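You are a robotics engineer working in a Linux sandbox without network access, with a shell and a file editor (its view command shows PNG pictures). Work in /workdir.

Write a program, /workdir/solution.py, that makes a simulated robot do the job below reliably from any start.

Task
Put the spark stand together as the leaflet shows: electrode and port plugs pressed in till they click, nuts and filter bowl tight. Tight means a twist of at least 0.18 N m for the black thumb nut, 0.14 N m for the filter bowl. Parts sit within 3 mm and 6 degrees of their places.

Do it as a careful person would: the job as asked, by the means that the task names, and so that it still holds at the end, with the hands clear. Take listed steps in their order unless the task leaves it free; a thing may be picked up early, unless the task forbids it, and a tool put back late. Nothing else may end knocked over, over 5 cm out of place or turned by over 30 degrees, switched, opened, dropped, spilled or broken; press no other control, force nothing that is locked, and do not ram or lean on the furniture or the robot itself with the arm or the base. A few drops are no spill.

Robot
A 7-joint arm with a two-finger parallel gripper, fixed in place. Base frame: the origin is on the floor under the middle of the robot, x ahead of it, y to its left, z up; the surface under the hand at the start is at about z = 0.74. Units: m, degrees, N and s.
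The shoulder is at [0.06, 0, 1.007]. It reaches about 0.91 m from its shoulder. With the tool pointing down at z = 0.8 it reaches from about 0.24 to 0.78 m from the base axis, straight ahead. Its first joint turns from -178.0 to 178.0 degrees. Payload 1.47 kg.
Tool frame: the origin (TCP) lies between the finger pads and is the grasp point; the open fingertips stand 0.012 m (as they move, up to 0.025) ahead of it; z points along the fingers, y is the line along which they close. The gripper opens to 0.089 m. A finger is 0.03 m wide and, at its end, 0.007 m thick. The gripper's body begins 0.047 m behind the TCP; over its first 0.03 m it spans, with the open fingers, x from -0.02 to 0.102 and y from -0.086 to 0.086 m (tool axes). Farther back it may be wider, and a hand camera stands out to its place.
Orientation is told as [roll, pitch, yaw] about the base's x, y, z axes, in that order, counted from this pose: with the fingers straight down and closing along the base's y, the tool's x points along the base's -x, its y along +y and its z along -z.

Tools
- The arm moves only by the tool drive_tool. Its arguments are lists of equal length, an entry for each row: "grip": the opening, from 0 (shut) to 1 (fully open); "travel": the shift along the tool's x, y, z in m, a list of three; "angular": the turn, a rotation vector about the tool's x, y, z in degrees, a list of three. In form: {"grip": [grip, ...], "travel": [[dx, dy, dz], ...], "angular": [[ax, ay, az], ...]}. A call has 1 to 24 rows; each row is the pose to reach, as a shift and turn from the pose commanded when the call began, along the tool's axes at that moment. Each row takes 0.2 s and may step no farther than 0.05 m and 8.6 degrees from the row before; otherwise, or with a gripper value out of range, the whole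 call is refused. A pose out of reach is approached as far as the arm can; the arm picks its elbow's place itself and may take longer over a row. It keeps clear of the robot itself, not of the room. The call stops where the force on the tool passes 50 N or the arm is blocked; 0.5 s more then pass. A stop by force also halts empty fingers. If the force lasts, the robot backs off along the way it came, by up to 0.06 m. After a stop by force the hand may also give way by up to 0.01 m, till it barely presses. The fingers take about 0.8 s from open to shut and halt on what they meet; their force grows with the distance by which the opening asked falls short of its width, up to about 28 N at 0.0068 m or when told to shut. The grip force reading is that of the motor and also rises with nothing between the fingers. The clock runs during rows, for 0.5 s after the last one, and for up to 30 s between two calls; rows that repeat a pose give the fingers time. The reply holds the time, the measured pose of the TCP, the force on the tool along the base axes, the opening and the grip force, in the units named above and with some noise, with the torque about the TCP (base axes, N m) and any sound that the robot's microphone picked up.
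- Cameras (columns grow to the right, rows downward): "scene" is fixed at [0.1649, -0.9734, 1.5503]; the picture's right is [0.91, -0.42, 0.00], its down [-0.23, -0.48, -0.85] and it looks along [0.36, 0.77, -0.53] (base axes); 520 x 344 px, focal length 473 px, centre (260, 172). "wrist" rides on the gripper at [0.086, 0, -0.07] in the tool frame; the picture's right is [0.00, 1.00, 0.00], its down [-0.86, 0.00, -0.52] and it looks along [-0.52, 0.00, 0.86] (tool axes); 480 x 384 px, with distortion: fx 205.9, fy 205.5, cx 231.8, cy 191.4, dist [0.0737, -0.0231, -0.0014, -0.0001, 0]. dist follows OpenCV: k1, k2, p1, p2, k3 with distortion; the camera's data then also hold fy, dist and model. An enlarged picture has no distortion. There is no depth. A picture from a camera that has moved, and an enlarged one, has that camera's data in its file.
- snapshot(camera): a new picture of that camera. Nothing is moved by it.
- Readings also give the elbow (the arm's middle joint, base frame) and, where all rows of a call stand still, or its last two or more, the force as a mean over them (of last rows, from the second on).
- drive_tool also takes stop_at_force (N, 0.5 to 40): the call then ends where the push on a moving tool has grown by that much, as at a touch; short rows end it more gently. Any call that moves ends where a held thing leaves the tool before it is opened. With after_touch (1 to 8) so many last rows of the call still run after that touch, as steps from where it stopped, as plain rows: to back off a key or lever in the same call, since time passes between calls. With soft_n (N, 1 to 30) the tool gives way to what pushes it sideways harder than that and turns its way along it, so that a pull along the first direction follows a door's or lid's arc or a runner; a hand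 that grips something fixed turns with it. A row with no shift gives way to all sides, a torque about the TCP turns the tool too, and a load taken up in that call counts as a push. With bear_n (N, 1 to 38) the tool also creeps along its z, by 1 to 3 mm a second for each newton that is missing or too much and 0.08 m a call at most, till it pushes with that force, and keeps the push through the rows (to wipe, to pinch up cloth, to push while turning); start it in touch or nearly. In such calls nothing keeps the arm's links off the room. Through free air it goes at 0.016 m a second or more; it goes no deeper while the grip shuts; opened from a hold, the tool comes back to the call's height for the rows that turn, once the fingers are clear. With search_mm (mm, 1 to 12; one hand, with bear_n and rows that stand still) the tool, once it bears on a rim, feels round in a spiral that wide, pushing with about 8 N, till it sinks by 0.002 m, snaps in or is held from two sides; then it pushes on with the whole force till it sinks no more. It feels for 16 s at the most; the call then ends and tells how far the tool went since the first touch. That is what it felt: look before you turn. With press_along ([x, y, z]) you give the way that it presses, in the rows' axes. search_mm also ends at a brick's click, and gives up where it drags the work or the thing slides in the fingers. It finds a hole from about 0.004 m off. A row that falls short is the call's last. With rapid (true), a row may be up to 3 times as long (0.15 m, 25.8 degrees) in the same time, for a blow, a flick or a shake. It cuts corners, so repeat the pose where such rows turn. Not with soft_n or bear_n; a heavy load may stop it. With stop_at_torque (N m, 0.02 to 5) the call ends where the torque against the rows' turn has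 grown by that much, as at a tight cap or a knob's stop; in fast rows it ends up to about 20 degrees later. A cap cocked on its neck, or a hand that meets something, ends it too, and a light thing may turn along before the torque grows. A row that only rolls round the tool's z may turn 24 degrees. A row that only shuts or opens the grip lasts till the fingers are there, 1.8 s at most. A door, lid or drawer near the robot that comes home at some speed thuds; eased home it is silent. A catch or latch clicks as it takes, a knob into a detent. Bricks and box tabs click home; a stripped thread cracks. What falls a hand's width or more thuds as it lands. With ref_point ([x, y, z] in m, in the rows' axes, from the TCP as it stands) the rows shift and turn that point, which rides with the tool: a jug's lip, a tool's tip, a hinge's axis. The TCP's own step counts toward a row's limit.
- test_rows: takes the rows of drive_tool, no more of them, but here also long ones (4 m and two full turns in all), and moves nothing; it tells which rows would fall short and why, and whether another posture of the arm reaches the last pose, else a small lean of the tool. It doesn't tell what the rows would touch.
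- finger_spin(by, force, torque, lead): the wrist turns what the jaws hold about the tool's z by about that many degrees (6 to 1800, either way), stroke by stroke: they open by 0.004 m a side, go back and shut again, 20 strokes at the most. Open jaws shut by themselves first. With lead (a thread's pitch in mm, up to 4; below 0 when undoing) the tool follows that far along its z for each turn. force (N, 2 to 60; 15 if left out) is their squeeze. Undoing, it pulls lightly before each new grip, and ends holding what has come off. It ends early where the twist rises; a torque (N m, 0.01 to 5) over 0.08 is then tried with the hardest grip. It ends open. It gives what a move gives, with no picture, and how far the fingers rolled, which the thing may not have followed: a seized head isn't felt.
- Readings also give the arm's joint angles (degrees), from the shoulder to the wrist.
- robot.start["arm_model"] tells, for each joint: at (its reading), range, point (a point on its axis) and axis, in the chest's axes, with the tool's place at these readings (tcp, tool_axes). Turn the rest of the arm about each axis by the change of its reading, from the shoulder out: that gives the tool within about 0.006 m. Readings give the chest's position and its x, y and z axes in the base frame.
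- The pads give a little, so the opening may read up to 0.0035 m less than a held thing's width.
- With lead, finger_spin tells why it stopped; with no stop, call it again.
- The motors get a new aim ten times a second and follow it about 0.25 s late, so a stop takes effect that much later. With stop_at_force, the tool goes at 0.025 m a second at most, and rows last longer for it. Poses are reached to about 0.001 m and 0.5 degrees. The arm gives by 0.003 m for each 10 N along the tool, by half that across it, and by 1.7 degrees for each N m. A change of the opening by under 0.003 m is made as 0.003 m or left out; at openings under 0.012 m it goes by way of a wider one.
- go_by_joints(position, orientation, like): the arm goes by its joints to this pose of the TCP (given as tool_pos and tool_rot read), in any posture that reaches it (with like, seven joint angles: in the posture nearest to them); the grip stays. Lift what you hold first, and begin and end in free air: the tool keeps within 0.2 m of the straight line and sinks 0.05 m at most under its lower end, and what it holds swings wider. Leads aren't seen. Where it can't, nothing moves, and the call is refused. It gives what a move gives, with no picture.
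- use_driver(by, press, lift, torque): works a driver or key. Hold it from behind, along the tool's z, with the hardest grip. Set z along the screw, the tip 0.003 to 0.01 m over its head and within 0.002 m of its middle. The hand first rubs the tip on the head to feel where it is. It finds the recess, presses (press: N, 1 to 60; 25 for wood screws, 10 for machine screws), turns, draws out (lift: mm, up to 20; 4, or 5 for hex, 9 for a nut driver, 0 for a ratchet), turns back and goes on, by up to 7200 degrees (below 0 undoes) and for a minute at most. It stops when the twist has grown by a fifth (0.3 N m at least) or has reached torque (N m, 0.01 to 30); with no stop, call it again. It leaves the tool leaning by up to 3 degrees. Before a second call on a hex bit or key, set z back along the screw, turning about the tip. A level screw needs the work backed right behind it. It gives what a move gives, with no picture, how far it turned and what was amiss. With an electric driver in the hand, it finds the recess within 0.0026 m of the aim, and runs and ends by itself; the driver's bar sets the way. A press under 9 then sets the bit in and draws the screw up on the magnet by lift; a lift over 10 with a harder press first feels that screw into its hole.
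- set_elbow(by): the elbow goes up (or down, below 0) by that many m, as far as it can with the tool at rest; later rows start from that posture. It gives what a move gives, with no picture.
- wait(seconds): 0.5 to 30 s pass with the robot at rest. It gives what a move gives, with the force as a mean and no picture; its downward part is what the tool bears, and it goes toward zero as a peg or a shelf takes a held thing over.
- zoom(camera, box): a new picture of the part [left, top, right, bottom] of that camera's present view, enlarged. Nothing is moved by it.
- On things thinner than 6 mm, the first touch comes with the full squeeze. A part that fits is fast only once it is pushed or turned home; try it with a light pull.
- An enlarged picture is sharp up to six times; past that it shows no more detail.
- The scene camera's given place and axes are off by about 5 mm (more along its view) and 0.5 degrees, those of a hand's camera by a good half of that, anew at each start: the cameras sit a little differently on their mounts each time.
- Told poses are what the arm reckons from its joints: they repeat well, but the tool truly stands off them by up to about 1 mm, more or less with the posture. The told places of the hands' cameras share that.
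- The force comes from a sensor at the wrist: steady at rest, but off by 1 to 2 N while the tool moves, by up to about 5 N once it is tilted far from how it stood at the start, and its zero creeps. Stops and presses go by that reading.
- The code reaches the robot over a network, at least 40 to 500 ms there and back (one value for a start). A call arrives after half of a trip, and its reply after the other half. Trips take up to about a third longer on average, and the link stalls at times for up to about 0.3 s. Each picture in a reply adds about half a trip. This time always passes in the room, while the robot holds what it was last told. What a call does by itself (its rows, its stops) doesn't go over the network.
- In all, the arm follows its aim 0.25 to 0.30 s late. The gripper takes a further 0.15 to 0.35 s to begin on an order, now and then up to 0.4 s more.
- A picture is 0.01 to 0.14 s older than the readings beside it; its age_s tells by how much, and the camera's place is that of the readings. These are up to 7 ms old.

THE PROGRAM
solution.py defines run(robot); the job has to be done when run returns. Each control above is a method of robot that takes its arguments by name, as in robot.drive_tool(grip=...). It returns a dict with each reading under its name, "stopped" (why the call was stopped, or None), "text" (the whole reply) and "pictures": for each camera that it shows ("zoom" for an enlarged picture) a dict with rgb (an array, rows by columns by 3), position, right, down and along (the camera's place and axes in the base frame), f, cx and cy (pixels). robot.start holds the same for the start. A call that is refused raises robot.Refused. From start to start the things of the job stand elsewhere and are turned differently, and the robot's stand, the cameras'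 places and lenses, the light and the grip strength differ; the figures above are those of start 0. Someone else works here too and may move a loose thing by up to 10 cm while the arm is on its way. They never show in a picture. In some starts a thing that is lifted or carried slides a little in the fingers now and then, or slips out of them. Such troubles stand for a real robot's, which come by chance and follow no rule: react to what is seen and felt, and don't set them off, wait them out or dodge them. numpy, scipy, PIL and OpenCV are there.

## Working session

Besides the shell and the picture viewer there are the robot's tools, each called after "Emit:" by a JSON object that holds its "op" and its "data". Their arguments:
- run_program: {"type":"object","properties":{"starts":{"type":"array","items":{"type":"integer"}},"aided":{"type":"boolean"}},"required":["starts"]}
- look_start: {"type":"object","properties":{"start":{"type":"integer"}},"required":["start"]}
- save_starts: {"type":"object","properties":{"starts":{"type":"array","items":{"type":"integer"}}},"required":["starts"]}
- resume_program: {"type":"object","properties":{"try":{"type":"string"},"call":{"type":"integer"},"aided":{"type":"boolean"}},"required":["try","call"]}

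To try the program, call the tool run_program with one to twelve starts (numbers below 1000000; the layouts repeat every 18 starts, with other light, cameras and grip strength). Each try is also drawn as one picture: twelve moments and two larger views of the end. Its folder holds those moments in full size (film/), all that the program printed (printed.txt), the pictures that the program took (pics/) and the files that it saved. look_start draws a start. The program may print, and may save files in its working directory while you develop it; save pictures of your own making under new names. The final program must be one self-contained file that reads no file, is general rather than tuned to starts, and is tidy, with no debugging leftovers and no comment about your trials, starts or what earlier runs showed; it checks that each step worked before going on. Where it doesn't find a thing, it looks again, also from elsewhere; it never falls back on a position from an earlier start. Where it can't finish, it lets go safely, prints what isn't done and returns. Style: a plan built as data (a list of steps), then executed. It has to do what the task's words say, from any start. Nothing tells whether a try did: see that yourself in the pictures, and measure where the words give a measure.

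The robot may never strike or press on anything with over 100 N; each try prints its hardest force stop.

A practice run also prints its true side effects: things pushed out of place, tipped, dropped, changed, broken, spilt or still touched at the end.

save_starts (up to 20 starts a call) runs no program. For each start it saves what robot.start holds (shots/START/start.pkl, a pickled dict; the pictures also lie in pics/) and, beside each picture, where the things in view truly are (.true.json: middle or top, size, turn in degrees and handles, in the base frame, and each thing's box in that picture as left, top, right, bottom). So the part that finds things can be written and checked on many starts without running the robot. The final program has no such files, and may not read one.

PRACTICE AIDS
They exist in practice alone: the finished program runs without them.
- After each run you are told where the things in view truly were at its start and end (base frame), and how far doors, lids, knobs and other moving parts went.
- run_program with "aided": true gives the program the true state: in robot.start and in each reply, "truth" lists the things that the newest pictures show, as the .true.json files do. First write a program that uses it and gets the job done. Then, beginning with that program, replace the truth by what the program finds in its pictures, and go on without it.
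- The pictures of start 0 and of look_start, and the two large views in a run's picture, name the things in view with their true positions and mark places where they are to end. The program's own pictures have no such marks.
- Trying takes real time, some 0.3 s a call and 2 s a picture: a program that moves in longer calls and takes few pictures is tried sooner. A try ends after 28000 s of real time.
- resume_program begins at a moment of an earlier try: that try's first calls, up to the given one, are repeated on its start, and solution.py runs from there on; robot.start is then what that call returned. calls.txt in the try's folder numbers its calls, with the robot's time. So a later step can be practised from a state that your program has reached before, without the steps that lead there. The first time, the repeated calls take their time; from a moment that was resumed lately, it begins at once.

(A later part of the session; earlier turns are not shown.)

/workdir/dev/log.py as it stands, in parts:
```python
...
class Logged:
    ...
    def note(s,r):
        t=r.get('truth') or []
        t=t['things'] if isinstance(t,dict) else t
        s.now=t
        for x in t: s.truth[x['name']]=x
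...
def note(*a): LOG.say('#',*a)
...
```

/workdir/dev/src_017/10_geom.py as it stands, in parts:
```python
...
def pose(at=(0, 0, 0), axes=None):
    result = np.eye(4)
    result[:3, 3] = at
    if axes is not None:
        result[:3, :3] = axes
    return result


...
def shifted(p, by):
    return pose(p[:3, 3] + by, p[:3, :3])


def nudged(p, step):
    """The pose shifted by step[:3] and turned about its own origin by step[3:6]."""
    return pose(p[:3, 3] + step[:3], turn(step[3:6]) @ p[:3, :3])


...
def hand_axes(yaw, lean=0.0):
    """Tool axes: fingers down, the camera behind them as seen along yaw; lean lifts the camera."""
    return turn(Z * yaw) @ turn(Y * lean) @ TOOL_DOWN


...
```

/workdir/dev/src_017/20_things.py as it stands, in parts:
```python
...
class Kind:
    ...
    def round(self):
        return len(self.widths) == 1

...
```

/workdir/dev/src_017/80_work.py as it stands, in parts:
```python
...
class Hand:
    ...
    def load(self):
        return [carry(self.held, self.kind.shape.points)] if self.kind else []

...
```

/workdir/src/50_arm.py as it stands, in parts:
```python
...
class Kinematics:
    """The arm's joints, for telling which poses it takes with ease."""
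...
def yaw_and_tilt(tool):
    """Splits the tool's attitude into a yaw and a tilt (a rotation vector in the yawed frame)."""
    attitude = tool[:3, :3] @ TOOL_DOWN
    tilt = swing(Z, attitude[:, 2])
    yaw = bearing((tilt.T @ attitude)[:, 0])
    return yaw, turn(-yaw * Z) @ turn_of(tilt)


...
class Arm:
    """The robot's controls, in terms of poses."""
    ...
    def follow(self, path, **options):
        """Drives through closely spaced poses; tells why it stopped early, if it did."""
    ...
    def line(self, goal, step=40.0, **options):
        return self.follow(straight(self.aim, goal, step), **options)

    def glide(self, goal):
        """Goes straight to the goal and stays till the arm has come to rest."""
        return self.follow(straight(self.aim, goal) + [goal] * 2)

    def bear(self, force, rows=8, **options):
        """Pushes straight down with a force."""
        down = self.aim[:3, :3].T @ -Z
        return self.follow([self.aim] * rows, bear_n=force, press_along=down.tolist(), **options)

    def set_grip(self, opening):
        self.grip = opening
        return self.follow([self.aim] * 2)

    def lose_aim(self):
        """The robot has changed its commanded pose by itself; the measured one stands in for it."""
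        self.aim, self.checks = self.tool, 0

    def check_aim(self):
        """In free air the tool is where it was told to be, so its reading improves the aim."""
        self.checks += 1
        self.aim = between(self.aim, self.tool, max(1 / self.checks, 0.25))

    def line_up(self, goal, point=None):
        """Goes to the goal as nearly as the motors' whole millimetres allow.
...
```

```bash
cd /workdir; cat src/60_bench.py src/70_grasps.py
```

```text
# ---------------------------------------------------------------------------
# Looking round, and keeping track of what is where.
# ---------------------------------------------------------------------------

class Eye:
    """The hand's camera."""

    def __init__(self, arm):
        self.arm = arm
        self.lens = arm.robot.start["pictures"]["wrist"]
        self.bracket = inverse(arm.tool) @ told_pose(self.lens)
        self.mount, self.cast = np.eye(4), None

    def picture(self, point=None, span=None):
        """The whole view, or an enlarged one that is span wide at the point."""
        height, width = self.lens["rgb"].shape[:2]
        box = np.array([0.0, 0.0, width, height])
        if point is not None:
            seen = carry(inverse(self.arm.tool @ self.bracket @ self.mount), point)
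            centre = seen[:2] / seen[2] * self.lens["f"] + (self.lens["cx"], self.lens["cy"])
            size = box[2:] * np.clip(self.lens["f"] * span / seen[2] / width, 1 / 6, 1)
            corner = np.clip(centre - size / 2, 0, box[2:] - size)
            box = np.r_[corner, corner + size]
        picture = self.arm.robot.zoom(camera="wrist", box=box.tolist())["pictures"]["zoom"]
        if self.cast is None:
            self.cast = colour_cast(picture["rgb"])
        return View(picture, told_pose(picture) @ inverse(self.bracket), self.arm.opening, self.mount, self.cast)

    def stations(self, point, distance, relief):
        """Tool poses from which the point is in plain view, with their joint angles and a cost for each."""
        tools, costs = [], []
        for yaw, lean, (across, up), stretch in itertools.product(
                range(0, 360, 30), (-15, 5, 30), ((0, -6), (-24, -14), (24, -14)), (1.0, 1.6)):
            attitude = hand_axes(bearing(point) + yaw, lean)
            ray = unit([math.tan(math.radians(across)), math.tan(math.radians(up)), 1])
            tools.append(pose(point - attitude @ carry(CAMERA_ON_TOOL, ray * distance * stretch), attitude))
            costs.append(60 * (stretch - 1) + 0.2 * abs(across) + 0.2 * abs(lean - 5))
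        tools, costs = np.array(tools), np.array(costs)
        joints, ease = self.arm.ease(tools, relief)
        usable = ease > 4
        usable[usable] = relief.headroom(tools[usable], hand_skin(89), 18) > 20
        costs = costs + [40 * relief.hides(point[None] + 6 * Z, (tool @ CAMERA_ON_TOOL)[:3, 3])[0] for tool in tools]
        return tools[usable], joints[usable], costs[usable]

    def look(self, point, span, distance, relief, count, unlike=()):
        """Pictures of a point from well separated directions, the first of them from above."""
        tools, joints, costs = self.stations(point, distance, relief)
        if not len(tools):
            raise Setback("a spot cannot be looked at")
        directions = unit((tools @ CAMERA_ON_TOOL)[:, :3, 3] - point)
        slants, views = np.degrees(np.arccos(directions[:, 2])), []
        for _ in range(count):
            earlier = [unit(view.eye - point) for view in [*unlike, *views]]
            if earlier:
                apart = np.degrees(np.arccos((directions @ np.transpose(earlier)).max(1).clip(-1, 1)))
                dislike = 3 * np.maximum(45 - apart, 0) + 2 * np.maximum(slants - 45, 0)
            else:
                dislike = 2 * np.maximum(slants - 10, 0)
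            effort = 0.15 * abs(joints - self.arm.joints).max(1)
            self.arm.travel(tools[(costs + dislike + effort).argmin()], relief)
            views.append(self.picture(point, span))
        return views


class Bench:
    """What is known of the table and of the things on it."""

    def __init__(self, eye, wanted):
        self.eye, self.arm = eye, eye.arm
        self.wanted = list(wanted)      # the kinds of the parts that are still to be fitted
        self.base = None
        self.boards, self.leaflet = [], []
        self.loose, self.fitted = [], []
        self.mistaken = []
        self.overview, self.surveyed = None, False

    def assembly(self):
        return [(part.kind.shape, self.base @ part.place) for part in self.fitted]

    def fixed(self):
        return [(BASE, self.base)] + self.boards + self.leaflet + self.assembly()

    def floor(self):
        """Relief of all that a loose part may lie on."""
        return Relief([(BASE, self.base)] + self.boards + self.assembly(), self.table)

    def relief(self, without=None):
        things = self.fixed() + [(part.kind.shape, part.place) for part in self.loose]
        return Relief([(shape, place) for shape, place in things
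                       if without is None or not np.allclose(place, without.place)], self.table)

    @property
    def table(self):
        return self.base[2, 3]

    def rise_to_overview(self, direction):
        tall = Relief([], TABLE_HEIGHT + 160)
        self.arm.travel(pose(heading(direction) * 470 + Z * (TABLE_HEIGHT + 390), hand_axes(direction + 180, 28)), tall)
        self.overview = self.eye.picture()

    def find_fixed_things(self):
        """Finds the base, the boards and the leaflet from high above."""
        ahead = 0 if self.base is None else bearing(self.base[:3, 3])
        for aside in (0, 20, -20, 45, -45, 75, -75):
            self.rise_to_overview(ahead + aside)
            base = find_base(self.overview, Relief(self.assembly(), TABLE_HEIGHT))
            if base is not None:
                break
        else:
            raise Setback("the base is not to be seen")
        if abs(wrapped(bearing(base[:3, 3]) - ahead - aside)) > 8:
            self.rise_to_overview(bearing(base[:3, 3]))
        self.base = base if self.base is None else pose(np.r_[base[:2, 3], self.table], base[:3, :3])
        self.boards = find_boards(self.overview, self.eye.picture)
        leaflet = find_leaflet(self.overview)
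        if leaflet is None:
            leaflet = pose(base[:3, 3] + 140 * heading(bearing(base[:3, 3])), turn(Z * (bearing(base[:3, 3]) - 90)))
        self.leaflet = [(LEAFLET, leaflet)]

    def calibrate(self):
        """Looks at the base from all round, to learn just how the camera sits and where the base is."""
        middle, relief, views = self.base[:3, 3] + 30 * Z, self.relief(), []
        for yaw, lean, distance in ((180, 20, 250), (-100, -10, 230), (-35, 15, 210), (35, 0, 260), (100, 5, 210)):
            attitude = hand_axes(bearing(middle) + yaw, lean)
            tools = [pose(middle - attitude @ carry(CAMERA_ON_TOOL, unit((0, -0.14, 1)) * (distance + more)), attitude)
                     for more in (0, 40, 80)]
            usable = (self.arm.ease(tools, relief)[1] > 0) & (relief.headroom(tools, hand_skin(89), 18) > 35)
            if usable.any():
                self.arm.travel(tools[usable.argmax()], relief)
                views.append(self.eye.picture(middle, 290))
        mount, base, support = calibrate(views, self.base, Relief(self.assembly(), self.table))
        if len(views) < 3 or support < 0.45:
            raise Setback("the base does not look as it should")
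        self.eye.mount, self.base = mount, base
        self.overview.remount(mount)

    def plausible(self, part):
        """Whether a part could be there: not inside anything, and not in mid-air."""
        core = carry(part.place, part.kind.shape.middle + 0.6 * (part.kind.shape.points - part.kind.shape.middle))
        buried = np.any([shape.holds(carry(inverse(place), core)) for shape, place in self.fixed()], 0)
        mistaken = any(kind is part.kind and norm(spot - part.middle) < 10 for kind, spot in self.mistaken)
        foot = carry(part.place, part.kind.shape.points)[:, 2].min() - self.table
        return np.mean(buried) < 0.4 and -8 < foot < 100 and not mistaken

    def sightings(self, kind, views):
        """All that could be a part of this kind in a pair of views."""
        floor, backdrop = self.floor(), Relief(self.leaflet, self.table)
        for first, view in enumerate(views):
            for pixel in blobs(kind, view, 7):
                if not backdrop.hides(view.ground(pixel, self.table + 12)[None], view.eye)[0]:
                    starts = guesses(kind, views[first:] + views[:first], pixel, floor)
                    part = best_fit([start for start in starts if self.plausible(start)][:3], views, floor)
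                    if part and part.merit > 0.45 and self.plausible(part):
                        yield part

    def survey(self, spots, span=430):
        """Looks round the spots for loose parts; what is known of other places is kept."""
        for spot in spots:
            spot = np.r_[spot[:2], self.table + 20]
            views = self.eye.look(spot, span, 330, self.relief(), 2)
            found = [part for part in self.loose
                     if not all(view.shows(view.project(part.middle), 40) for view in views)]
            for kind in dict.fromkeys(self.wanted):
                found += self.sightings(kind, views)
            self.loose = []
            for part in sorted(found, key=lambda part: -part.merit):
                apart = all(norm(part.middle - other.middle) > 0.4 * (min(part.kind.widths) + min(other.kind.widths))
                            for other in self.loose)
                if apart and len(self.known(part.kind)) < self.wanted.count(part.kind):
                    self.loose.append(part)

    def known(self, kind):
        return [part for part in self.loose if part.kind is kind]

    def examine(self, part):
        """Looks closely at a part; gives it as it now stands, or None if it is not there."""
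        kind, relief = part.kind, self.relief()
        floor, cover = self.floor(), self.relief(without=part)
        span, views = 2 * kind.shape.reach + 60, []
        for count, enough in ((2, 0.72), (1, 0.62), (1, 0.5)):
            views += self.eye.look(part.middle, span, 170, relief, count, views)
            found = find_near(part, views, floor, cover)
            if found.merit < 0.35 or found.merit > enough:
                break
        self.loose.remove(part)
        if found.merit < 0.5 or not self.plausible(found):
            return None
        self.loose.append(found)
        return found

    def search_spots(self, last_seen):
        """Lists of spots to look round for a missing part, each list farther afield than the one before."""
        base, ahead = self.base[:3, 3], bearing(self.base[:3, 3])
        if last_seen is not None:
            yield [last_seen]
        for _, place in self.boards:
            yield [place[:3, 3]]
        yield [base]
        for aside, out in ((0, 380), (35, 420), (-35, 420), (40, 680), (-40, 680), (15, 740), (-15, 740)):
            yield [heading(ahead + aside) * out]

    def locate(self, kind, last_seen=None):
        """A loose part of this kind, seen from close by just now."""
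        searches = self.search_spots(last_seen)
        while True:
            for part in sorted(self.known(kind), key=lambda part: -part.merit):
                found = self.examine(part)
                if found:
                    return found
                self.mistaken.append((kind, part.middle))
                if last_seen is None:
                    last_seen = part.middle
                    searches = self.search_spots(last_seen)
            spots = next(searches, None)
            if spots is None:
                self.mistaken = []
                raise Setback(f"the {kind.name} is not to be seen")
            self.survey(spots)

    def free_spots(self, near):
        """Spots of bare table to stand a part on, the handiest first."""
        cell = 10.0
        grid = level_grid(heading(bearing(self.base[:3, 3])) * 450, 400, cell, self.table)
        bare = (self.overview.overhead(["table"], grid)[0] > 0.3) & (self.relief().height(grid, 6) < self.table + 2)
        bare = cv2.morphologyEx(np.uint8(bare), cv2.MORPH_CLOSE, np.ones((2, 2)))
        room = cv2.distanceTransform(np.pad(bare, 1), cv2.DIST_L2, 5)[1:-1, 1:-1] * cell
        out = np.linalg.norm(grid[..., :2], axis=-1)
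        cost = (0.15 * np.linalg.norm(grid - near, axis=-1) + abs(out - np.clip(out, 390, 520))
                + 3 * np.maximum(100 - room, 0) + 1e4 * (room < 45))
        spots = []
        while len(spots) < 4 and cost.min() < 1e4:
            spots.append(grid[np.unravel_index(cost.argmin(), cost.shape)])
            cost[np.linalg.norm(grid - spots[-1], axis=-1) < 110] = 1e4
        return spots

# ---------------------------------------------------------------------------
# Choosing how to take a part so that it can also be set down.
# ---------------------------------------------------------------------------

@dataclass(frozen=True)
class Grasp:
    """A way to hold a part. Slant is the angle between the fingers and the part's axis."""

    held: np.ndarray        # the part's pose in the tool's frame
    width: float
    slant: float
    cost: float


@dataclass(frozen=True)
class Stance:
    """A pose of the hand at a part, with the opening that there is room for."""

    tool: np.ndarray
    opening: float
    cost: float


@functools.lru_cache(maxsize=None)
def grasps(kind, slant):
    """Grasps that close along the part's y, the best first."""
    width, found = kind.widths[-1], []
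    attitude = turn(Y * slant) @ TOOL_DOWN
    heights = np.linspace(*kind.waist, 41)
    lines = heights[:, None] * Z + np.array([0] if kind.round else [0, -2.5, 2.5])[:, None, None] * X
    if slant == 0:
        tips = [(kind.tip + more) * Z for more in (0, 3, -3, 6, 9, 13)]
    else:
        step = 1.5 if np.ptp(kind.waist) < 20 or kind is SLIDE else 3.0
        tips = [x * X + z * Z for x in np.arange(-15, 15.1, step)
                for z in np.arange(kind.waist[0] - 6, kind.waist[1] + 9, step)]
    for rank, tip in enumerate(tips):
        across, _, ahead = np.moveaxis((lines - tip) @ attitude, -1, 0)
        covered = max((abs(across) < PAD_WIDTH / 2 - 1) & (ahead < -0.4) & (ahead > -PAD_LENGTH), key=np.sum)
        contact = covered.mean() * np.ptp(kind.waist)
        held = inverse(pose(tip - attitude[:, 2] * fingertip(width), attitude))
        if contact >= min(5.5, 0.55 * np.ptp(kind.waist)) and carry(held, kind.shape.points)[:, 2].min() > -36:
            off_centre = abs(heights[covered].mean() - heights.mean()) + abs(tip[0]) / 5
            cost = 6 * rank if slant == 0 else 10 + 1.5 * max(20 - contact, 0) + 0.5 * off_centre
            found.append(Grasp(held, width, slant, cost))
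    return sorted(found, key=lambda grasp: grasp.cost)


def equivalents(kind, place, step=15):
    """The poses in which a part looks the same as in this one, chosen so that its y is level."""
    places = [place]
    if kind.either_end and place[2, 2] < 0.3:
        places.append(place @ pose(kind.height * Z, turn(Y * 180)))
    result = []
    for place in places:
        spins = (0, 180)
        if kind.round:
            level = bearing(place[2, :2]) if abs(place[2, 2]) < 0.999 else 0.0
            spins = level + (np.arange(0, 360, step) if abs(place[2, 2]) > 0.85 else
                             np.array([0, 180, 15, -15, 165, 195]))
        result += [place @ pose(axes=turn(Z * spin)) for spin in spins]
    return result


class Reach:
    """Rates poses of the hand at a part that may stand in any of several poses."""

    def __init__(self, arm, places, relief, gaps):
        self.arm, self.places, self.relief, self.gaps = arm, np.array(places), relief, gaps
        self.eased = {}

    def costs(self, grasp):
        """How awkward the arm is for each of the poses; all grasps of one slant are much alike in that."""
        if grasp.slant not in self.eased:
            tools = self.places @ inverse(grasp.held)
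            costs = np.full(len(tools), np.inf)
            downward = tools[:, 2, 2] < -0.42
            if downward.any():
                joints, ease = self.arm.ease(tools[downward], self.relief)
                ease = np.minimum(ease, self.arm.ease(pose(45 * Z) @ tools[downward], self.relief)[1])
                lean = np.degrees(np.arccos(-tools[downward, 2, 2].clip(-1, 1)))
                costs[downward] = np.where(ease > -1, np.maximum(20 - ease, 0) + 0.04 * abs(joints[:, 6])
                                           + 0.1 * lean + 40 * abs(tools[downward, 2, 1]), np.inf)
            self.eased[grasp.slant] = costs
        return self.eased[grasp.slant]

    def best(self, grasp):
        """The best stance for a grasp, or None."""
        costs, best = self.costs(grasp), None
        for index in np.argsort(costs):
            if costs[index] >= (best.cost if best else np.inf):
                break
            tool = self.places[index] @ inverse(grasp.held)
            if self.relief.elbow_room(tool, hand_skin(round(grasp.width))) == 0:
                continue
            for rank, gap in enumerate(self.gaps):
                opening = min(round(grasp.width + gap), 88)
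                room = self.relief.elbow_room(tool, hand_skin(opening))
                cost = costs[index] + 8 * rank + 40 / max(room, 1e-6) - 4
                if room and (best is None or cost < best.cost):
                    best = Stance(tool, opening, cost)
        return best


def plan_move(kind, taking, setting, slants):
    """The best (grasp, stance to take it, stance to set it down) over the slants, or None."""
    best, lowest = None, np.inf
    for slant in slants:
        for grasp in grasps(kind, slant):
            floor = grasp.cost + taking.costs(grasp).min()
            if floor >= lowest or floor + setting.costs(grasp).min() >= lowest:
                break
            take = taking.best(grasp)
            put = take and setting.best(grasp)
            if put and grasp.cost + take.cost + put.cost < lowest:
                best, lowest = (grasp, take, put), grasp.cost + take.cost + put.cost
    return best
```

```bash
cd /workdir; for s in 36 37; do grep -n -E "pop'|snap'|^# =====|^# press|SETB" runs/032_start$s/log.txt | sed 's/ q\[[^]]*\]//' | cut -c1-200 | grep -B3 -A2 "pop'"; echo; done
```

```text
221:# ===== black thumb nut
271:# ===== black thumb nut
319:# ===== tighten black thumb nut
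365:276 799.5 drive {'n': 3, 'g': 0.0, 'd': [0.0, 0.0, 0.0]} -> [660.2, 101.2, 844.5] [0.1, 0.1, 172.0] F[-0.77, 0.57, 1.26] T[-0.1, -0.13, 0.04] o27.9 g27.6 {'heard': 'pop'}
366:277 800.7 drive {'n': 3, 'g': 0.0, 'd': [0.0, 0.0, 0.0]} -> [659.9, 101.3, 844.4] [0.1, 0.1, 164.0] F[-0.81, 0.7, 1.54] T[-0.01, -0.14, 0.05] o27.9 g28.0 {'heard': 'snap'}
393:302 839.0 drive {'n': 3, 'g': 0.0, 'd': [0.0, 0.0, 0.0]} -> [660.5, 101.1, 845.2] [-0.2, -0.2, -171.8] F[-0.68, 0.41, 1.13] T[0.01, -0.18, 0.07] o27.9 g28.4 {'heard': 'pop'}
394:303 840.2 drive {'n': 3, 'g': 0.0, 'd': [0.0, 0.0, 0.0]} -> [660.5, 101.1, 845.2] [-0.2, -0.2, -173.6] F[-0.98, 0.46, 1.22] T[-0.06, -0.07, 0.08] o27.9 g27.7 {'heard': 'snap'}
643:# ===== window slide

202:# ===== black thumb nut
249:# ===== black thumb nut
297:# ===== tighten black thumb nut
387:301 783.2 drive {'n': 3, 'g': 0.0, 'd': [0.0, 0.0, 0.0]} -> [633.1, -118.9, 846.2] [0.1, 0.0, 137.3] F[0.46, 0.26, -0.14] T[-0.02, 0.07, 0.08] o27.9 g27.9 {'heard': 'pop'}
659:# SETBACK it holds a twist of only 0.07 N m
661:# ===== tighten black thumb nut
```

```bash
cd /workdir; sed -n '358,369p' runs/032_start36/log.txt | sed 's/ q\[[^]]*\]//; s/drive {[^}]*} -> //' | cut -c1-150; echo; sed -n '381,392p' runs/032_start37/log.txt | sed 's/ q\[[^]]*\]//; s/drive {[^}]*} -> //' | cut -c1-150; ls runs/032_start37; tail -22 runs/032_start37/log.txt | cut -c1-220
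```

```text
269 790.1 [660.3, 100.7, 844.5] [0.1, 0.1, -167.1] F[-1.03, 0.76, 1.44] T[-0.11, -0.17, 0.01] o40.0 g0.1 
270 791.7 [660.2, 100.9, 844.5] [0.1, 0.1, -167.1] F[-1.16, 1.01, 1.42] T[-0.11, -0.17, 0.02] o27.9 g27.9 
271 793.2 [660.2, 100.9, 844.5] [0.1, 0.1, -167.1] F[-1.27, 1.46, 1.38] T[-0.12, -0.17, 0.02] o27.9 g28.3 
272 794.5 [660.2, 100.9, 844.5] [0.1, 0.1, -167.8] F[-0.95, 1.17, 1.4] T[-0.12, -0.1, 0.05] o27.9 g27.9 
273 795.7 [660.2, 101.0, 844.5] [0.1, 0.1, -169.8] F[-1.03, 0.68, 1.26] T[-0.09, -0.17, 0.04] o27.9 g27.8 
274 797.0 [660.2, 101.0, 844.5] [0.1, 0.1, -171.7] F[-0.75, 0.69, 1.2] T[-0.14, -0.13, 0.05] o27.9 g28.1 
275 798.2 [660.2, 101.1, 844.5] [0.1, 0.1, -179.6] F[-1.4, 0.58, 1.45] T[-0.05, -0.2, 0.03] o27.9 g27.6 
276 799.5 [660.2, 101.2, 844.5] [0.1, 0.1, 172.0] F[-0.77, 0.57, 1.26] T[-0.1, -0.13, 0.04] o27.9 g27.6 {'heard': 'pop'}
277 800.7 [659.9, 101.3, 844.4] [0.1, 0.1, 164.0] F[-0.81, 0.7, 1.54] T[-0.01, -0.14, 0.05] o27.9 g28.0 {'heard': 'snap'}
278 802.0 [660.0, 101.4, 844.4] [0.1, 0.1, 156.1] F[-0.87, 0.22, 1.42] T[-0.07, -0.11, 0.06] o27.9 g28.3 
279 803.2 [660.0, 101.5, 844.4] [0.1, 0.1, 148.3] F[1.24, 0.99, 1.4] T[-0.14, -0.09, 0.07] o27.9 g28.1 
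# stroke 0.1 90 -6 27.9 [4 2 3 4 5 6] popsnap

295 776.1 [633.2, -118.9, 846.3] [0.0, 0.0, 153.2] F[0.37, 0.0, -0.09] T[-0.09, 0.06, 0.08] o27.9 g27.5 
296 777.3 [633.1, -118.9, 846.3] [0.0, 0.0, 151.3] F[0.35, 0.08, 0.04] T[0.03, 0.08, 0.06] o27.9 g27.9 
297 778.5 [633.1, -118.9, 846.3] [0.0, 0.0, 149.1] F[0.25, 0.21, -0.08] T[-0.11, 0.06, 0.1] o27.9 g28.0 
298 779.7 [633.1, -118.9, 846.3] [0.0, 0.0, 148.1] F[0.36, 0.26, -0.04] T[-0.04, 0.1, 0.08] o27.9 g27.7 
299 780.9 [633.1, -118.9, 846.2] [0.1, 0.0, 147.2] F[0.42, 0.27, -0.08] T[0.0, 0.11, 0.05] o27.9 g28.1 
300 782.0 [633.1, -118.9, 846.2] [0.1, 0.0, 145.1] F[0.31, 0.1, -0.15] T[-0.06, 0.02, 0.04] o27.9 g27.8 
301 783.2 [633.1, -118.9, 846.2] [0.1, 0.0, 137.3] F[0.46, 0.26, -0.14] T[-0.02, 0.07, 0.08] o27.9 g27.9 {'heard': 'pop'}
302 784.4 [633.1, -118.9, 846.2] [0.1, 0.0, 135.3] F[0.38, 0.16, -0.17] T[-0.05, 0.09, 0.08] o27.9 g28.1 
303 785.6 [633.1, -118.9, 846.2] [0.1, 0.0, 133.2] F[0.3, 0.16, -0.13] T[-0.05, 0.09, 0.08] o27.9 g27.8 
304 786.7 [633.1, -118.9, 846.2] [0.1, 0.0, 131.2] F[0.33, 0.21, -0.15] T[-0.05, 0.08, 0.09] o27.9 g27.8 
305 787.9 [633.1, -118.9, 846.2] [0.1, 0.0, 130.3] F[0.29, 0.24, -0.25] T[-0.02, 0.05, 0.09] o27.9 g28.3 
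306 789.1 [633.1, -118.9, 846.2] [0.1, 0.0, 129.1] F[0.3, 0.29, -0.15] T[-0.04, 0.06, 0.1] o27.9 g28.0 
calls.txt
film
film.png
kept.pkl
log.txt
pics
printed.txt
solution.py
1271 2189.1 drive {'n': 3, 'g': 0.0, 'd': [-0.1, -0.3, 5.6]} -> [441.8, -119.5, 820.8] [-0.3, 0.0, 165.6] F[0.56, 0.31, -0.36] T[-0.06, 0.11, 0.01] o0.0 g22.3 q[-55, 2, 37, 142, -1, 36, -2] 
1272 2191.2 drive {'n': 8, 'g': 0.0, 'd': [0.0, 0.0, 12.0], 'stop_at_force': 4} -> [441.2, -119.6, 811.9] [-0.3, 0.0, 165.6] F[0.6, 0.4, -0.3] T[-0.06, 0.12, 0.01] o0.0 g22.7 q[-54, 3, 37, 143, -3, 34, -1] {'stopped': "s
# touch -0.1
1273 2193.3 drive {'n': 8, 'g': 0.0, 'd': [0.0, 0.0, 0.0], 'bear_n': 12, 'press_along': [0.0, 0.005, 1.0], 'soft_n': 3} -> [441.6, -119.7, 811.6] [-0.2, -0.1, 165.8] F[-2.18, 1.47, 11.45] T[0.01, 0.19, 0.02] o0.0 g21.5 q
# press 12 -0.4 [-2.18  1.47 11.45] 
1274 2195.5 drive {'n': 8, 'g': 0.0, 'd': [0.0, 0.0, 0.0], 'bear_n': 20, 'press_along': [0.002, 0.003, 1.0], 'soft_n': 3} -> [441.5, -119.4, 811.4] [0.0, 0.2, 165.8] F[-3.02, 1.39, 19.15] T[-0.02, 0.23, 0.01] o0.0 g22.9 
# press 20 -0.6 [-3.02  1.39 19.15] 
1275 2197.7 drive {'n': 8, 'g': 0.0, 'd': [0.0, 0.0, 0.0], 'bear_n': 27, 'press_along': [-0.003, -0.0, 1.0], 'soft_n': 3} -> [441.4, -119.3, 810.4] [0.2, 0.2, 165.9] F[-2.85, 1.65, 25.84] T[-0.01, 0.2, 0.0] o0.0 g22.0 q[
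# press 27 -1.6 [-2.85  1.65 25.84] snap
1276 2199.9 drive {'n': 8, 'g': 0.0, 'd': [0.0, 0.0, 0.0], 'bear_n': 1, 'press_along': [-0.003, -0.003, 1.0], 'soft_n': 2} -> [436.3, -117.3, 810.9] [0.0, -0.7, 165.8] F[1.69, 0.19, 3.39] T[-0.03, 0.12, 0.0] o0.0 g22.4 q
1277 2201.3 drive {'n': 2, 'g': 8.0, 'd': [0.0, 0.0, 0.0]} -> [436.5, -117.3, 811.4] [0.0, -0.7, 165.8] F[0.8, 0.54, 0.54] T[-0.05, 0.06, 0.01] o8.1 g0.0 q[-54, 3, 36, 143, -3, 35, -1] 
1278 2202.4 drive {'n': 3, 'g': 8.0, 'd': [-0.2, 0.0, -20.0]} -> [436.2, -116.6, 830.7] [0.0, -0.7, 165.8] F[0.54, 0.48, -0.14] T[-0.06, 0.11, 0.02] o8.1 g0.0 q[-54, -1, 36, 143, 1, 39, -4] 
1279 2205.7 drive {'n': 8, 'g': 8.0, 'd': [-38.7, -25.3, -1.5]} -> [404.2, -83.2, 832.3] [-0.1, 30.0, 135.1] F[-0.13, 2.44, -0.53] T[-0.35, 0.01, -0.14] o8.1 g0.1 q[-29, -16, 14, 165, -67, 12, 94] 
1280 zoom {'camera': 'wrist', 'box': [174.601, 124.739, 288.804, 216.102]}
1281 2208.2 drive {'n': 9, 'g': 8.0, 'd': [53.1, -0.4, 3.4]} -> [438.3, -117.3, 856.0] [-0.3, -14.7, 134.9] F[0.39, -0.33, -0.55] T[0.06, 0.1, 0.01] o8.1 g0.0 q[-5, 5, -15, 129, 9, 60, 19] 
1282 zoom {'camera': 'wrist', 'box': [175.142, 126.11, 288.637, 216.907]}
# seat [-0.1 -0.   1. ] 0.84
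1283 2209.6 drive {'n': 3, 'g': 8.0, 'd': [-7.6, -0.2, -29.0]} -> [438.8, -116.6, 886.7] [0.0, -14.8, 134.7] F[0.22, -0.45, -0.2] T[0.08, 0.13, 0.02] o8.1 g0.1 q[-5, 2, -15, 127, 7, 65, 21] 
1284 2210.8 drive {'n': 3, 'g': 8.0, 'd': [-7.7, 0.0, -29.0]} -> [439.1, -117.1, 916.5] [0.0, -14.8, 134.7] F[0.23, -0.44, -0.1] T[0.09, 0.12, 0.02] o8.1 g0.0 q[-5, 0, -15, 124, 6, 70, 22] 
1285 2211.7 drive {'n': 2, 'g': 8.0, 'd': [0.0, 0.0, 0.0]} -> [439.0, -117.1, 916.4] [0.0, -14.8, 134.7] F[0.57, -0.37, -0.6] T[0.08, 0.11, 0.02] o8.1 g0.0 q[-5, 0, -15, 124, 6, 70, 22] 
1286 2213.1 drive {'n': 4, 'g': 8.0, 'd': [-11.1, -0.0, -42.2]} -> [438.6, -117.5, 960.1] [-0.1, -14.9, 134.7] F[0.18, -0.26, -0.26] T[0.12, 0.1, 0.0] o8.1 g0.1 q[-5, -3, -15, 120, 6, 77, 23] 
# END 2213.1 80
```

```bash
cd /workdir; cat dev/x1.py; cat dev/x7.py | head -30; python3 -c "
import json,glob
f=sorted(glob.glob('shots/*/pics/*wrist*.true.json'))[0]; d=json.load(open(f)); d=d['things'] if isinstance(d,dict) else d; print(d[0]); print([x['name'] for x in d])"; sed -n '296,302p' runs/032_start37/calls.txt | cut -c1-200
```

```text
_run=run
def run(robot):
    global LOG
    LOG=Logged(robot)
    import builtins
    def quiet(*a):
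        if 'Done:' not in str(a[0]): builtins.print(*a)
    globals()['print']=lambda *a,**k: builtins.print(*a,**k) if k else quiet(*a)
    try: _run(LOG)
    except Exception: print(traceback.format_exc()[-300:]); note(traceback.format_exc())
    note('END',LOG.last['clock'],round(time.process_time()))
    pickle.dump(KEPT,open('kept.pkl','wb'))
def _run(robot):
    arm=Arm(robot); arm.grip=58; goal=pose((666,-79,816),hand_axes(200))
    arm.glide(pose((666,-79,930),goal[:3,:3])); arm.check_aim(); arm.line(goal,step=6,stop_at_force=6); arm.line_up(goal)
    arm.set_grip(0); arm.follow([arm.aim]*4,soft_n=1); arm.lose_aim(); out=[]
    for k in range(22):
        arm.follow([arm.aim@pose(axes=turn(Z*2))]*3); out.append(round(arm.torque[2]*100))
    print(out,arm.heard,[t['yaw'] for t in LOG.now if 'bowl' in t['name']]); arm.set_grip(58); arm.line(shifted(arm.aim,Z*80))
{'name': 'spark stand base', 'centre': [0.647, 0.01, 0.788], 'size': [0.25, 0.14, 0.095], 'yaw': -92.0, 'tilt': 0, 'foot_top_z': [0.74, 0.835], 'box': [120, 196, 257, 268]}
['spark stand base', 'ceramic insulator', 'sealing ring', 'copper chamber ring', 'sample table plate', 'window slide', 'filter cartridge', 'brass electrode', 'black thumb nut', 'black thumb nut', 'filter bowl', 'blue port plug', 'red port plug', 'electrode rest', 'spark chamber board', 'plug stand']
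296 777.3 s drive_tool
297 778.5 s drive_tool
298 779.7 s drive_tool
299 780.9 s drive_tool
300 782.0 s drive_tool
301 783.2 s drive_tool
302 784.4 s drive_tool
```

```bash
cd /workdir; cat b.sh; cat > dev/x8.py <<'EOF'
def run(robot):
    global LOG
    LOG=Logged(robot)
    print(robot.start['text'][-260:])
    def show():
        print([(t['name'][:9],t['centre'],t['foot_top_z'],t['yaw'],t['tilt']) for t in LOG.now if t['name'][:5] in ('brass','black','sampl','ceram','coppe','seali')])
    show()
    LOG.drive_tool(grip=[.5]*2,travel=[[0,0,0]]*2,angular=[[0,0,0]]*2)
    LOG.drive_tool(grip=[.5]*3,travel=[[0,0,-.03],[0,0,-.06],[0,0,-.09]],angular=[[0,0,0]]*3)
    LOG.note(LOG.snapshot(camera='wrist')); show()
    LOG.note(LOG.snapshot(camera='scene')); show()
EOF
sh b.sh x8
```

```text
cd /workdir; cat src/*.py dev/log.py dev/$1.py > solution.py; python3 -m py_compile solution.py
```

Emit:
{"op": "resume_program", "data": {"try": "032_start37", "call": 301, "aided": true}}

```text
start 37: the program ran to its end; ended at 786 s after 4 calls; force stops 0; side effects: none; picture: runs/033_start37/film.png
truly, at the start (base frame, m): spark stand base middle [0.542, -0.135, 0.788], turned -164.0 degrees; ceramic insulator middle [0.591, 0.242, 0.767], turned -81.0 degrees; sealing ring middle [0.595, 0.14, 0.762], turned -83.0 degrees; copper chamber ring middle [0.678, 0.103, 0.762], turned 22.0 degrees; sample table plate middle [0.666, 0.193, 0.764], turned -83.0 degrees; window slide middle [0.59, -0.4, 0.771], turned -90.0 degrees; filter cartridge middle [0.646, -0.272, 0.768], turned -174.0 degrees; brass electrode middle [0.526, 0.126, 0.779], turned -83.0 degrees; black thumb nut middle [0.678, -0.355, 0.757], turned 158.0 degrees; black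 thumb nut middle [0.62, -0.349, 0.757], turned 144.0 degrees; filter bowl middle [0.548, -0.291, 0.771], turned -50.0 degrees; blue port plug middle [0.515, -0.362, 0.766], turned -90.0 degrees; red port plug middle [0.714, -0.248, 0.749], turned -108.0 degrees; electrode rest middle [0.526, 0.126, 0.759], turned -83.0 degrees; spark chamber board middle [0.594, 0.185, 0.75], turned -83.0 degrees
truly, at the end (base frame, m): spark stand base middle [0.541, -0.135, 0.788], turned -164.0 degrees; ceramic insulator middle [0.594, -0.13, 0.779], turned -128.0 degrees; sealing ring middle [0.593, -0.13, 0.782], turned -113.0 degrees; sample table plate middle [0.594, -0.13, 0.813], turned -164.0 degrees; window slide middle [0.59, -0.4, 0.771], turned -90.0 degrees; filter cartridge middle [0.646, -0.272, 0.768], turned -174.0 degrees; brass electrode middle [0.594, -0.13, 0.788], turned -112.0 degrees; black thumb nut middle [0.556, -0.141, 0.824], turned -152.0 degrees; black thumb nut middle [0.633, -0.119, 0.824], turned 177.0 degrees; filter bowl middle [0.554, -0.288, 0.771], turned 34.0 degrees; blue port plug middle [0.515, -0.362, 0.766], turned -90.0 degrees; red port plug middle [0.714, -0.248, 0.749], turned -108.0 degrees; spark stand leaflet middle [0.844, -0.115, 0.873], turned -91.0 degrees; argon line board middle [0.59, -0.35, 0.75], turned -90.0 degrees; electrode rest middle [0.526, 0.127, 0.759], turned -83.0 degrees; plug stand middle [0.515, -0.362, 0.756], turned -90.0 degrees
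0
joint angles: [7.5, 31.3, -22.9, 97.4, 14.4, 54.2, 21.8]
elbow: [0.2551, 0.005, 1.232]
joints allow a turn about the tool's z of: [170.0, -240.0]
chest position: [-0.0, 0.0002, 1.007]
chest axes: [[1.0, 0.0, 0.0], [0.0, 1.0, 0.0], [0.0, 0.0, 1.0]]
heard: pop
[('ceramic i', [0.594, -0.13, 0.779], [0.762, 0.796], -128.0, 0), ('sealing r', [0.593, -0.13, 0.782], [0.78, 0.785], -113.0, 0), ('copper ch', [0.593, -0.129, 0.797], [0.785, 0.809], -81.0, 0), ('sample ta', [0.594, -0.13, 0.813], [0.809, 0.817], -164.0, 0), ('brass ele', [0.594, -0.13, 0.788], [0.762, 0.813], -112.0, 0), ('black thu', [0.556, -0.141, 0.824], [0.817, 0.832], -152.0, 0), ('black thu', [0.633, -0.119, 0.824], [0.817, 0.832], 177.0, 0)]
[('ceramic i', [0.594, -0.13, 0.779], [0.762, 0.796], -128.0, 0), ('sealing r', [0.593, -0.13, 0.782], [0.78, 0.785], -113.0, 0), ('copper ch', [0.593, -0.129, 0.797], [0.785, 0.809], -81.0, 0), ('sample ta', [0.594, -0.13, 0.813], [0.809, 0.817], -164.0, 0), ('brass ele', [0.594, -0.13, 0.788], [0.762, 0.813], -112.0, 0), ('black thu', [0.556, -0.141, 0.824], [0.817, 0.832], -152.0, 0), ('black thu', [0.633, -0.119, 0.824], [0.817, 0.832], 177.0, 0)]
[('ceramic i', [0.594, -0.13, 0.779], [0.762, 0.796], -128.0, 0), ('sealing r', [0.593, -0.13, 0.782], [0.78, 0.785], -113.0, 0), ('sample ta', [0.594, -0.13, 0.813], [0.809, 0.817], -164.0, 0), ('brass ele', [0.594, -0.13, 0.788], [0.762, 0.813], -112.0, 0), ('black thu', [0.556, -0.141, 0.824], [0.817, 0.832], -152.0, 0), ('black thu', [0.633, -0.119, 0.824], [0.817, 0.832], 177.0, 0)]
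```

```bash
cd /workdir; awk '/===== brass/{f=1} /===== .*seal/{f=0} f' runs/032_start37/log.txt | grep -E '^# seat'; cat > dev/x8.py <<'EOF'
class R:
    pass
def run(robot):
    global LOG
    LOG=Logged(robot)
    if 'arm_model' not in robot.start: Kinematics.__init__=lambda s,st:None
    arm=Arm(LOG)
    def show():
        print([(t['name'][:9],t['centre'],t['foot_top_z'],t['yaw'],t['tilt']) for t in LOG.now if t['name'][:5] in ('brass','blue ')])
    arm.set_grip(40); arm.glide(shifted(arm.aim,Z*90)); 
    A=hand_axes(196)
    arm.glide(pose((515,-362,930),A)); arm.check_aim(); arm.glide(pose((515,-362,830),A)); arm.line(pose((515,-362,789),A),step=5,stop_at_force=6); arm.set_grip(0); print(arm.opening)
    arm.glide(pose((515,-362,930),A)); arm.glide(pose((594,-130,930),A)); arm.line_up(pose((594,-130,862),A))
    LOG.note(LOG.snapshot(camera='wrist')); show()
    arm.line(pose((594,-130,845),A),step=1.5,stop_at_force=4); print('touch',arm.tool[:3,3].round(1),arm.heard)
    for f in (12,20,27,33,38):
        arm.bear(f,soft_n=3); print(f,arm.tool[:3,3].round(1),arm.force,arm.heard); 
    show()
EOF
sh b.sh x8
```

```text
# seat [-0.  -0.1  0.6] 0.88
# seat [-0.3  0.  -0.2] 0.88
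```

Emit:
{"op": "resume_program", "data": {"try": "032_start37", "call": 301, "aided": true}}

```text
start 37: the program ran to its end; ended at 814 s after 16 calls; force stops 0; side effects: sk blue is still touched; picture: runs/034_start37/film.png
truly, at the start (base frame, m): spark stand base middle [0.542, -0.135, 0.788], turned -164.0 degrees; ceramic insulator middle [0.591, 0.242, 0.767], turned -81.0 degrees; sealing ring middle [0.595, 0.14, 0.762], turned -83.0 degrees; copper chamber ring middle [0.678, 0.103, 0.762], turned 22.0 degrees; sample table plate middle [0.666, 0.193, 0.764], turned -83.0 degrees; window slide middle [0.59, -0.4, 0.771], turned -90.0 degrees; filter cartridge middle [0.646, -0.272, 0.768], turned -174.0 degrees; brass electrode middle [0.526, 0.126, 0.779], turned -83.0 degrees; black thumb nut middle [0.678, -0.355, 0.757], turned 158.0 degrees; black thumb nut middle [0.62, -0.349, 0.757], turned 144.0 degrees; filter bowl middle [0.548, -0.291, 0.771], turned -50.0 degrees; blue port plug middle [0.515, -0.362, 0.766], turned -90.0 degrees; red port plug middle [0.714, -0.248, 0.749], turned -108.0 degrees; electrode rest middle [0.526, 0.126, 0.759], turned -83.0 degrees; spark chamber board middle [0.594, 0.185, 0.75], turned -83.0 degrees
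truly, at the end (base frame, m): spark stand base middle [0.541, -0.135, 0.788], turned -164.0 degrees; sealing ring middle [0.594, -0.13, 0.782], turned -113.0 degrees; sample table plate middle [0.594, -0.13, 0.813], turned -164.0 degrees; window slide middle [0.59, -0.4, 0.771], turned -90.0 degrees; filter cartridge middle [0.646, -0.272, 0.768], turned -174.0 degrees; black thumb nut middle [0.556, -0.141, 0.824], turned -152.0 degrees; black thumb nut middle [0.633, -0.119, 0.824], turned 177.0 degrees; filter bowl middle [0.554, -0.288, 0.771], turned 34.0 degrees; blue port plug middle [0.6, -0.129, 0.826], turned -87.0 degrees; red port plug middle [0.714, -0.248, 0.749], turned -108.0 degrees; spark stand leaflet middle [0.844, -0.115, 0.873], turned -91.0 degrees; argon line board middle [0.59, -0.35, 0.75], turned -90.0 degrees; plug stand middle [0.515, -0.361, 0.756], turned -90.0 degrees; electrode rest middle [0.526, 0.127, 0.759], turned -83.0 degrees; plug stand middle [0.515, -0.417, 0.756], turned -90.0 degrees; spark chamber board middle [0.594, 0.185, 0.75], turned -83.0 degrees
17.9
[('brass ele', [0.594, -0.13, 0.788], [0.762, 0.813], -112.0, 0), ('blue port', [0.595, -0.13, 0.839], [0.825, 0.853], -90.0, 0)]
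touch [ 593.8 -130.   849.8] pop
12 [ 594.9 -130.2  850. ] [-2.68  1.11 10.76] pop
20 [ 595.1 -130.3  850.1] [-3.01  1.25 18.69] popsnap
27 [ 596.3 -130.   849.1] [-2.59  1.3  25.46] popsnap
33 [ 597.9 -129.3  847.2] [-1.4   1.9  31.43] popsnap
38 [ 598.5 -129.3  845.3] [-0.77  1.96 35.93] popsnap
[('brass ele', [0.594, -0.13, 0.788], [0.762, 0.813], -112.0, 0), ('blue port', [0.6, -0.129, 0.826], [0.81, 0.843], -87.0, 17)]
```

```bash
cd /workdir; n=$(grep -n 'press 20' runs/032_start37/log.txt | head -1| cut -d: -f1); sed -n "$((n-5)),$((n+4))p" runs/032_start37/log.txt | sed 's/ q\[[^]]*\]//; s/drive {[^}]*} -> //' | cut -c1-150; cat > dev/x8.py <<'EOF'
def run(robot):
    global LOG
    LOG=Logged(robot)
    if 'arm_model' not in robot.start: Kinematics.__init__=lambda s,st:None
    arm=Arm(LOG); A=arm.tool[:3,:3].copy(); A=hand_axes(yaw_and_tilt(arm.tool)[0]); c=np.array([593.8,-130,0])
    def show():
        print([(t['name'][:5],t['centre'],t['yaw'],t['tilt']) for t in LOG.now if t['name'][:5] in ('brass','ceram')])
    def seq(name,moves):
        out=[]
        for m in moves:
            arm.heard=''; arm.follow([nudged(arm.aim,np.array(m,float))]*3); k=np.flatnonzero(m)[0]
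            out.append(f"{np.r_[arm.force,100*arm.torque][k]:.0f}{arm.heard}")
        print(name,' '.join(out))
    def grab(z,o):
        arm.set_grip(o); arm.glide(pose(c+Z*870,A)); arm.check_aim(); arm.line(pose(c+Z*z,A),step=4,stop_at_force=6); arm.set_grip(0); arm.follow([arm.aim]*4,soft_n=1); arm.lose_aim(); print('grab',arm.opening,arm.heard)
    E=np.eye(6)
    grab(783+24,44)
    seq('ins x',[E[0]]*3+[-E[0]]*6+[E[0]]*3)
    seq('ins y',[E[1]]*3+[-E[1]]*6+[E[1]]*3)
    seq('ins rz',[E[5]*5]*3); show()
    seq('ins z',[E[2]]*5+[-E[2]]*5); show()
    arm.set_grip(44)
    grab(798+25,26)
    seq('el x',[E[0]]*3+[-E[0]]*6+[E[0]]*3)
    seq('el rz',[E[5]*5]*3); show()
    seq('el z',[E[2]]*9+[-E[2]]*18); show()
    arm.set_grip(30)
EOF
sh b.sh x8
```

```text
76 154.9 [595.1, -130.3, 833.2] [-0.2, 0.1, 166.2] F[0.1, 0.0, 2.5] T[-0.01, 0.02, 0.01] o7.5 g0.5 
# touch -1.5
77 157.1 [596.8, -130.8, 832.8] [0.0, 0.4, 166.1] F[-0.89, -0.64, 10.49] T[-0.07, 0.09, 0.0] o8.1 g1.2 
# press 12 -1.9 [-0.89 -0.64 10.49] 
78 159.2 [596.4, -130.2, 831.8] [0.3, 0.6, 165.7] F[-3.6, 0.39, 18.83] T[-0.06, 0.18, -0.01] o8.5 g2.5 {'heard': 'snap'}
# press 20 -2.9 [-3.6   0.39 18.83] snap
79 161.4 [592.3, -129.7, 832.5] [0.0, -0.1, 165.8] F[1.5, 0.13, 3.64] T[0.03, 0.03, 0.01] o7.5 g0.0 
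80 162.8 [592.3, -129.7, 832.5] [0.0, -0.1, 165.8] F[0.27, 0.08, -0.18] T[0.01, 0.01, 0.0] o15.6 g0.0 
81 164.0 [593.1, -129.5, 852.0] [0.0, -0.1, 165.8] F[0.06, -0.11, -0.01] T[0.01, 0.03, 0.0] o15.6 g0.0 
82 166.4 [542.7, -119.4, 861.0] [0.3, 30.0, 167.7] F[0.28, 1.48, -0.64] T[-0.15, 0.02, -0.09] o15.6 g0.0 
```

Emit:
{"op": "resume_program", "data": {"try": "032_start37", "call": 81, "aided": true}}

```text
start 37: the program ran to its end; ended at 279 s after 91 calls; force stops 0; side effects: none; picture: runs/035_start37/film.png
truly, at the start (base frame, m): spark stand base middle [0.542, -0.135, 0.788], turned -164.0 degrees; ceramic insulator middle [0.591, 0.242, 0.767], turned -81.0 degrees; sealing ring middle [0.595, 0.14, 0.762], turned -83.0 degrees; copper chamber ring middle [0.678, 0.103, 0.762], turned 22.0 degrees; sample table plate middle [0.666, 0.193, 0.764], turned -83.0 degrees; window slide middle [0.59, -0.4, 0.771], turned -90.0 degrees; filter cartridge middle [0.646, -0.272, 0.768], turned -174.0 degrees; brass electrode middle [0.526, 0.126, 0.779], turned -83.0 degrees; black thumb nut middle [0.678, -0.355, 0.757], turned 158.0 degrees; black thumb nut middle [0.62, -0.349, 0.757], turned 144.0 degrees; filter bowl middle [0.548, -0.291, 0.771], turned -50.0 degrees; blue port plug middle [0.515, -0.362, 0.766], turned -90.0 degrees; red port plug middle [0.714, -0.248, 0.749], turned -108.0 degrees; electrode rest middle [0.526, 0.126, 0.759], turned -83.0 degrees; spark chamber board middle [0.594, 0.185, 0.75], turned -83.0 degrees
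truly, at the end (base frame, m): spark stand base middle [0.542, -0.135, 0.788], turned -164.0 degrees; ceramic insulator middle [0.594, -0.13, 0.779], turned -111.0 degrees; sealing ring middle [0.595, 0.14, 0.762], turned -83.0 degrees; copper chamber ring middle [0.678, 0.103, 0.762], turned 22.0 degrees; sample table plate middle [0.666, 0.193, 0.764], turned -83.0 degrees; window slide middle [0.59, -0.4, 0.771], turned -90.0 degrees; filter cartridge middle [0.646, -0.272, 0.768], turned -174.0 degrees; brass electrode middle [0.594, -0.13, 0.787], turned -111.0 degrees; black thumb nut middle [0.678, -0.355, 0.757], turned 158.0 degrees; black thumb nut middle [0.62, -0.349, 0.757], turned 144.0 degrees; filter bowl middle [0.548, -0.291, 0.771], turned -50.0 degrees; blue port plug middle [0.515, -0.362, 0.766], turned -90.0 degrees; red port plug middle [0.714, -0.248, 0.749], turned -108.0 degrees; argon line board middle [0.59, -0.35, 0.75], turned -90.0 degrees; spark stand leaflet middle [0.844, -0.115, 0.873], turned -91.0 degrees; plug stand middle [0.515, -0.362, 0.756], turned -90.0 degrees
grab 29.6 
ins x -2pop -3 -5 -4snap -2 -0 2 4pop 6 5 3 0
ins y -0 -2 -3 -3 -1 0 1 3 4 3 3 1
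ins rz 0 0 0
[('ceram', [0.594, -0.131, 0.779], -112.0, 0), ('brass', [0.594, -0.131, 0.787], -113.0, 0)]
ins z -1 -1 -1 -1 -1 -1 -1 -1 -1 0
[('ceram', [0.595, -0.13, 0.779], -112.0, 0), ('brass', [0.595, -0.13, 0.787], -113.0, 0)]
grab 29.6 
el x -2 -4 -4 -3 -1 1 3 3 4 3 2 1
el rz 0 1 1
[('ceram', [0.594, -0.131, 0.795], -112.0, 3), ('brass', [0.594, -0.131, 0.788], -113.0, 2)]
el z -1 -1 -1 -1 -1 -1 -1 -1 -1 -1 -1 -1 -1 -1 -1 -1 -1 -1 -1 -1 -1 -1 -1 -1 -1 -1 -1
[('ceram', [0.595, -0.13, 0.785], -111.0, 3), ('brass', [0.594, -0.13, 0.788], -112.0, 2)]
```

```bash
cd /workdir; python3 - <<'EOF'
s=open('dev/x8.py').read()
s=s[:s.index("    grab(783+24,44)")]
s=s.replace('''out.append(f"{np.r_[arm.force,100*arm.torque][k]:.0f}{arm.heard}")''','''out.append(f"{np.r_[arm.force,100*arm.torque][k]:.0f}@{arm.tool[k%3,3]%100:.1f}{arm.heard}")''')
s+='''    grab(798+25,26)
    seq('x',[E[0]]*3+[-E[0]]*6+[E[0]]*3); show()
    seq('y',[E[1]]*3+[-E[1]]*6+[E[1]]*3); show()
    seq('down',[-E[2]]*9+[E[2]]*9); show()
    seq('up',[E[2]]*9); show()
    seq('down',[-E[2]]*18+[E[2]]*9); show()
    arm.set_grip(30)
'''
open('dev/x8.py','w').write(s)
EOF
sh b.sh x8
```

```text
(no output)
```

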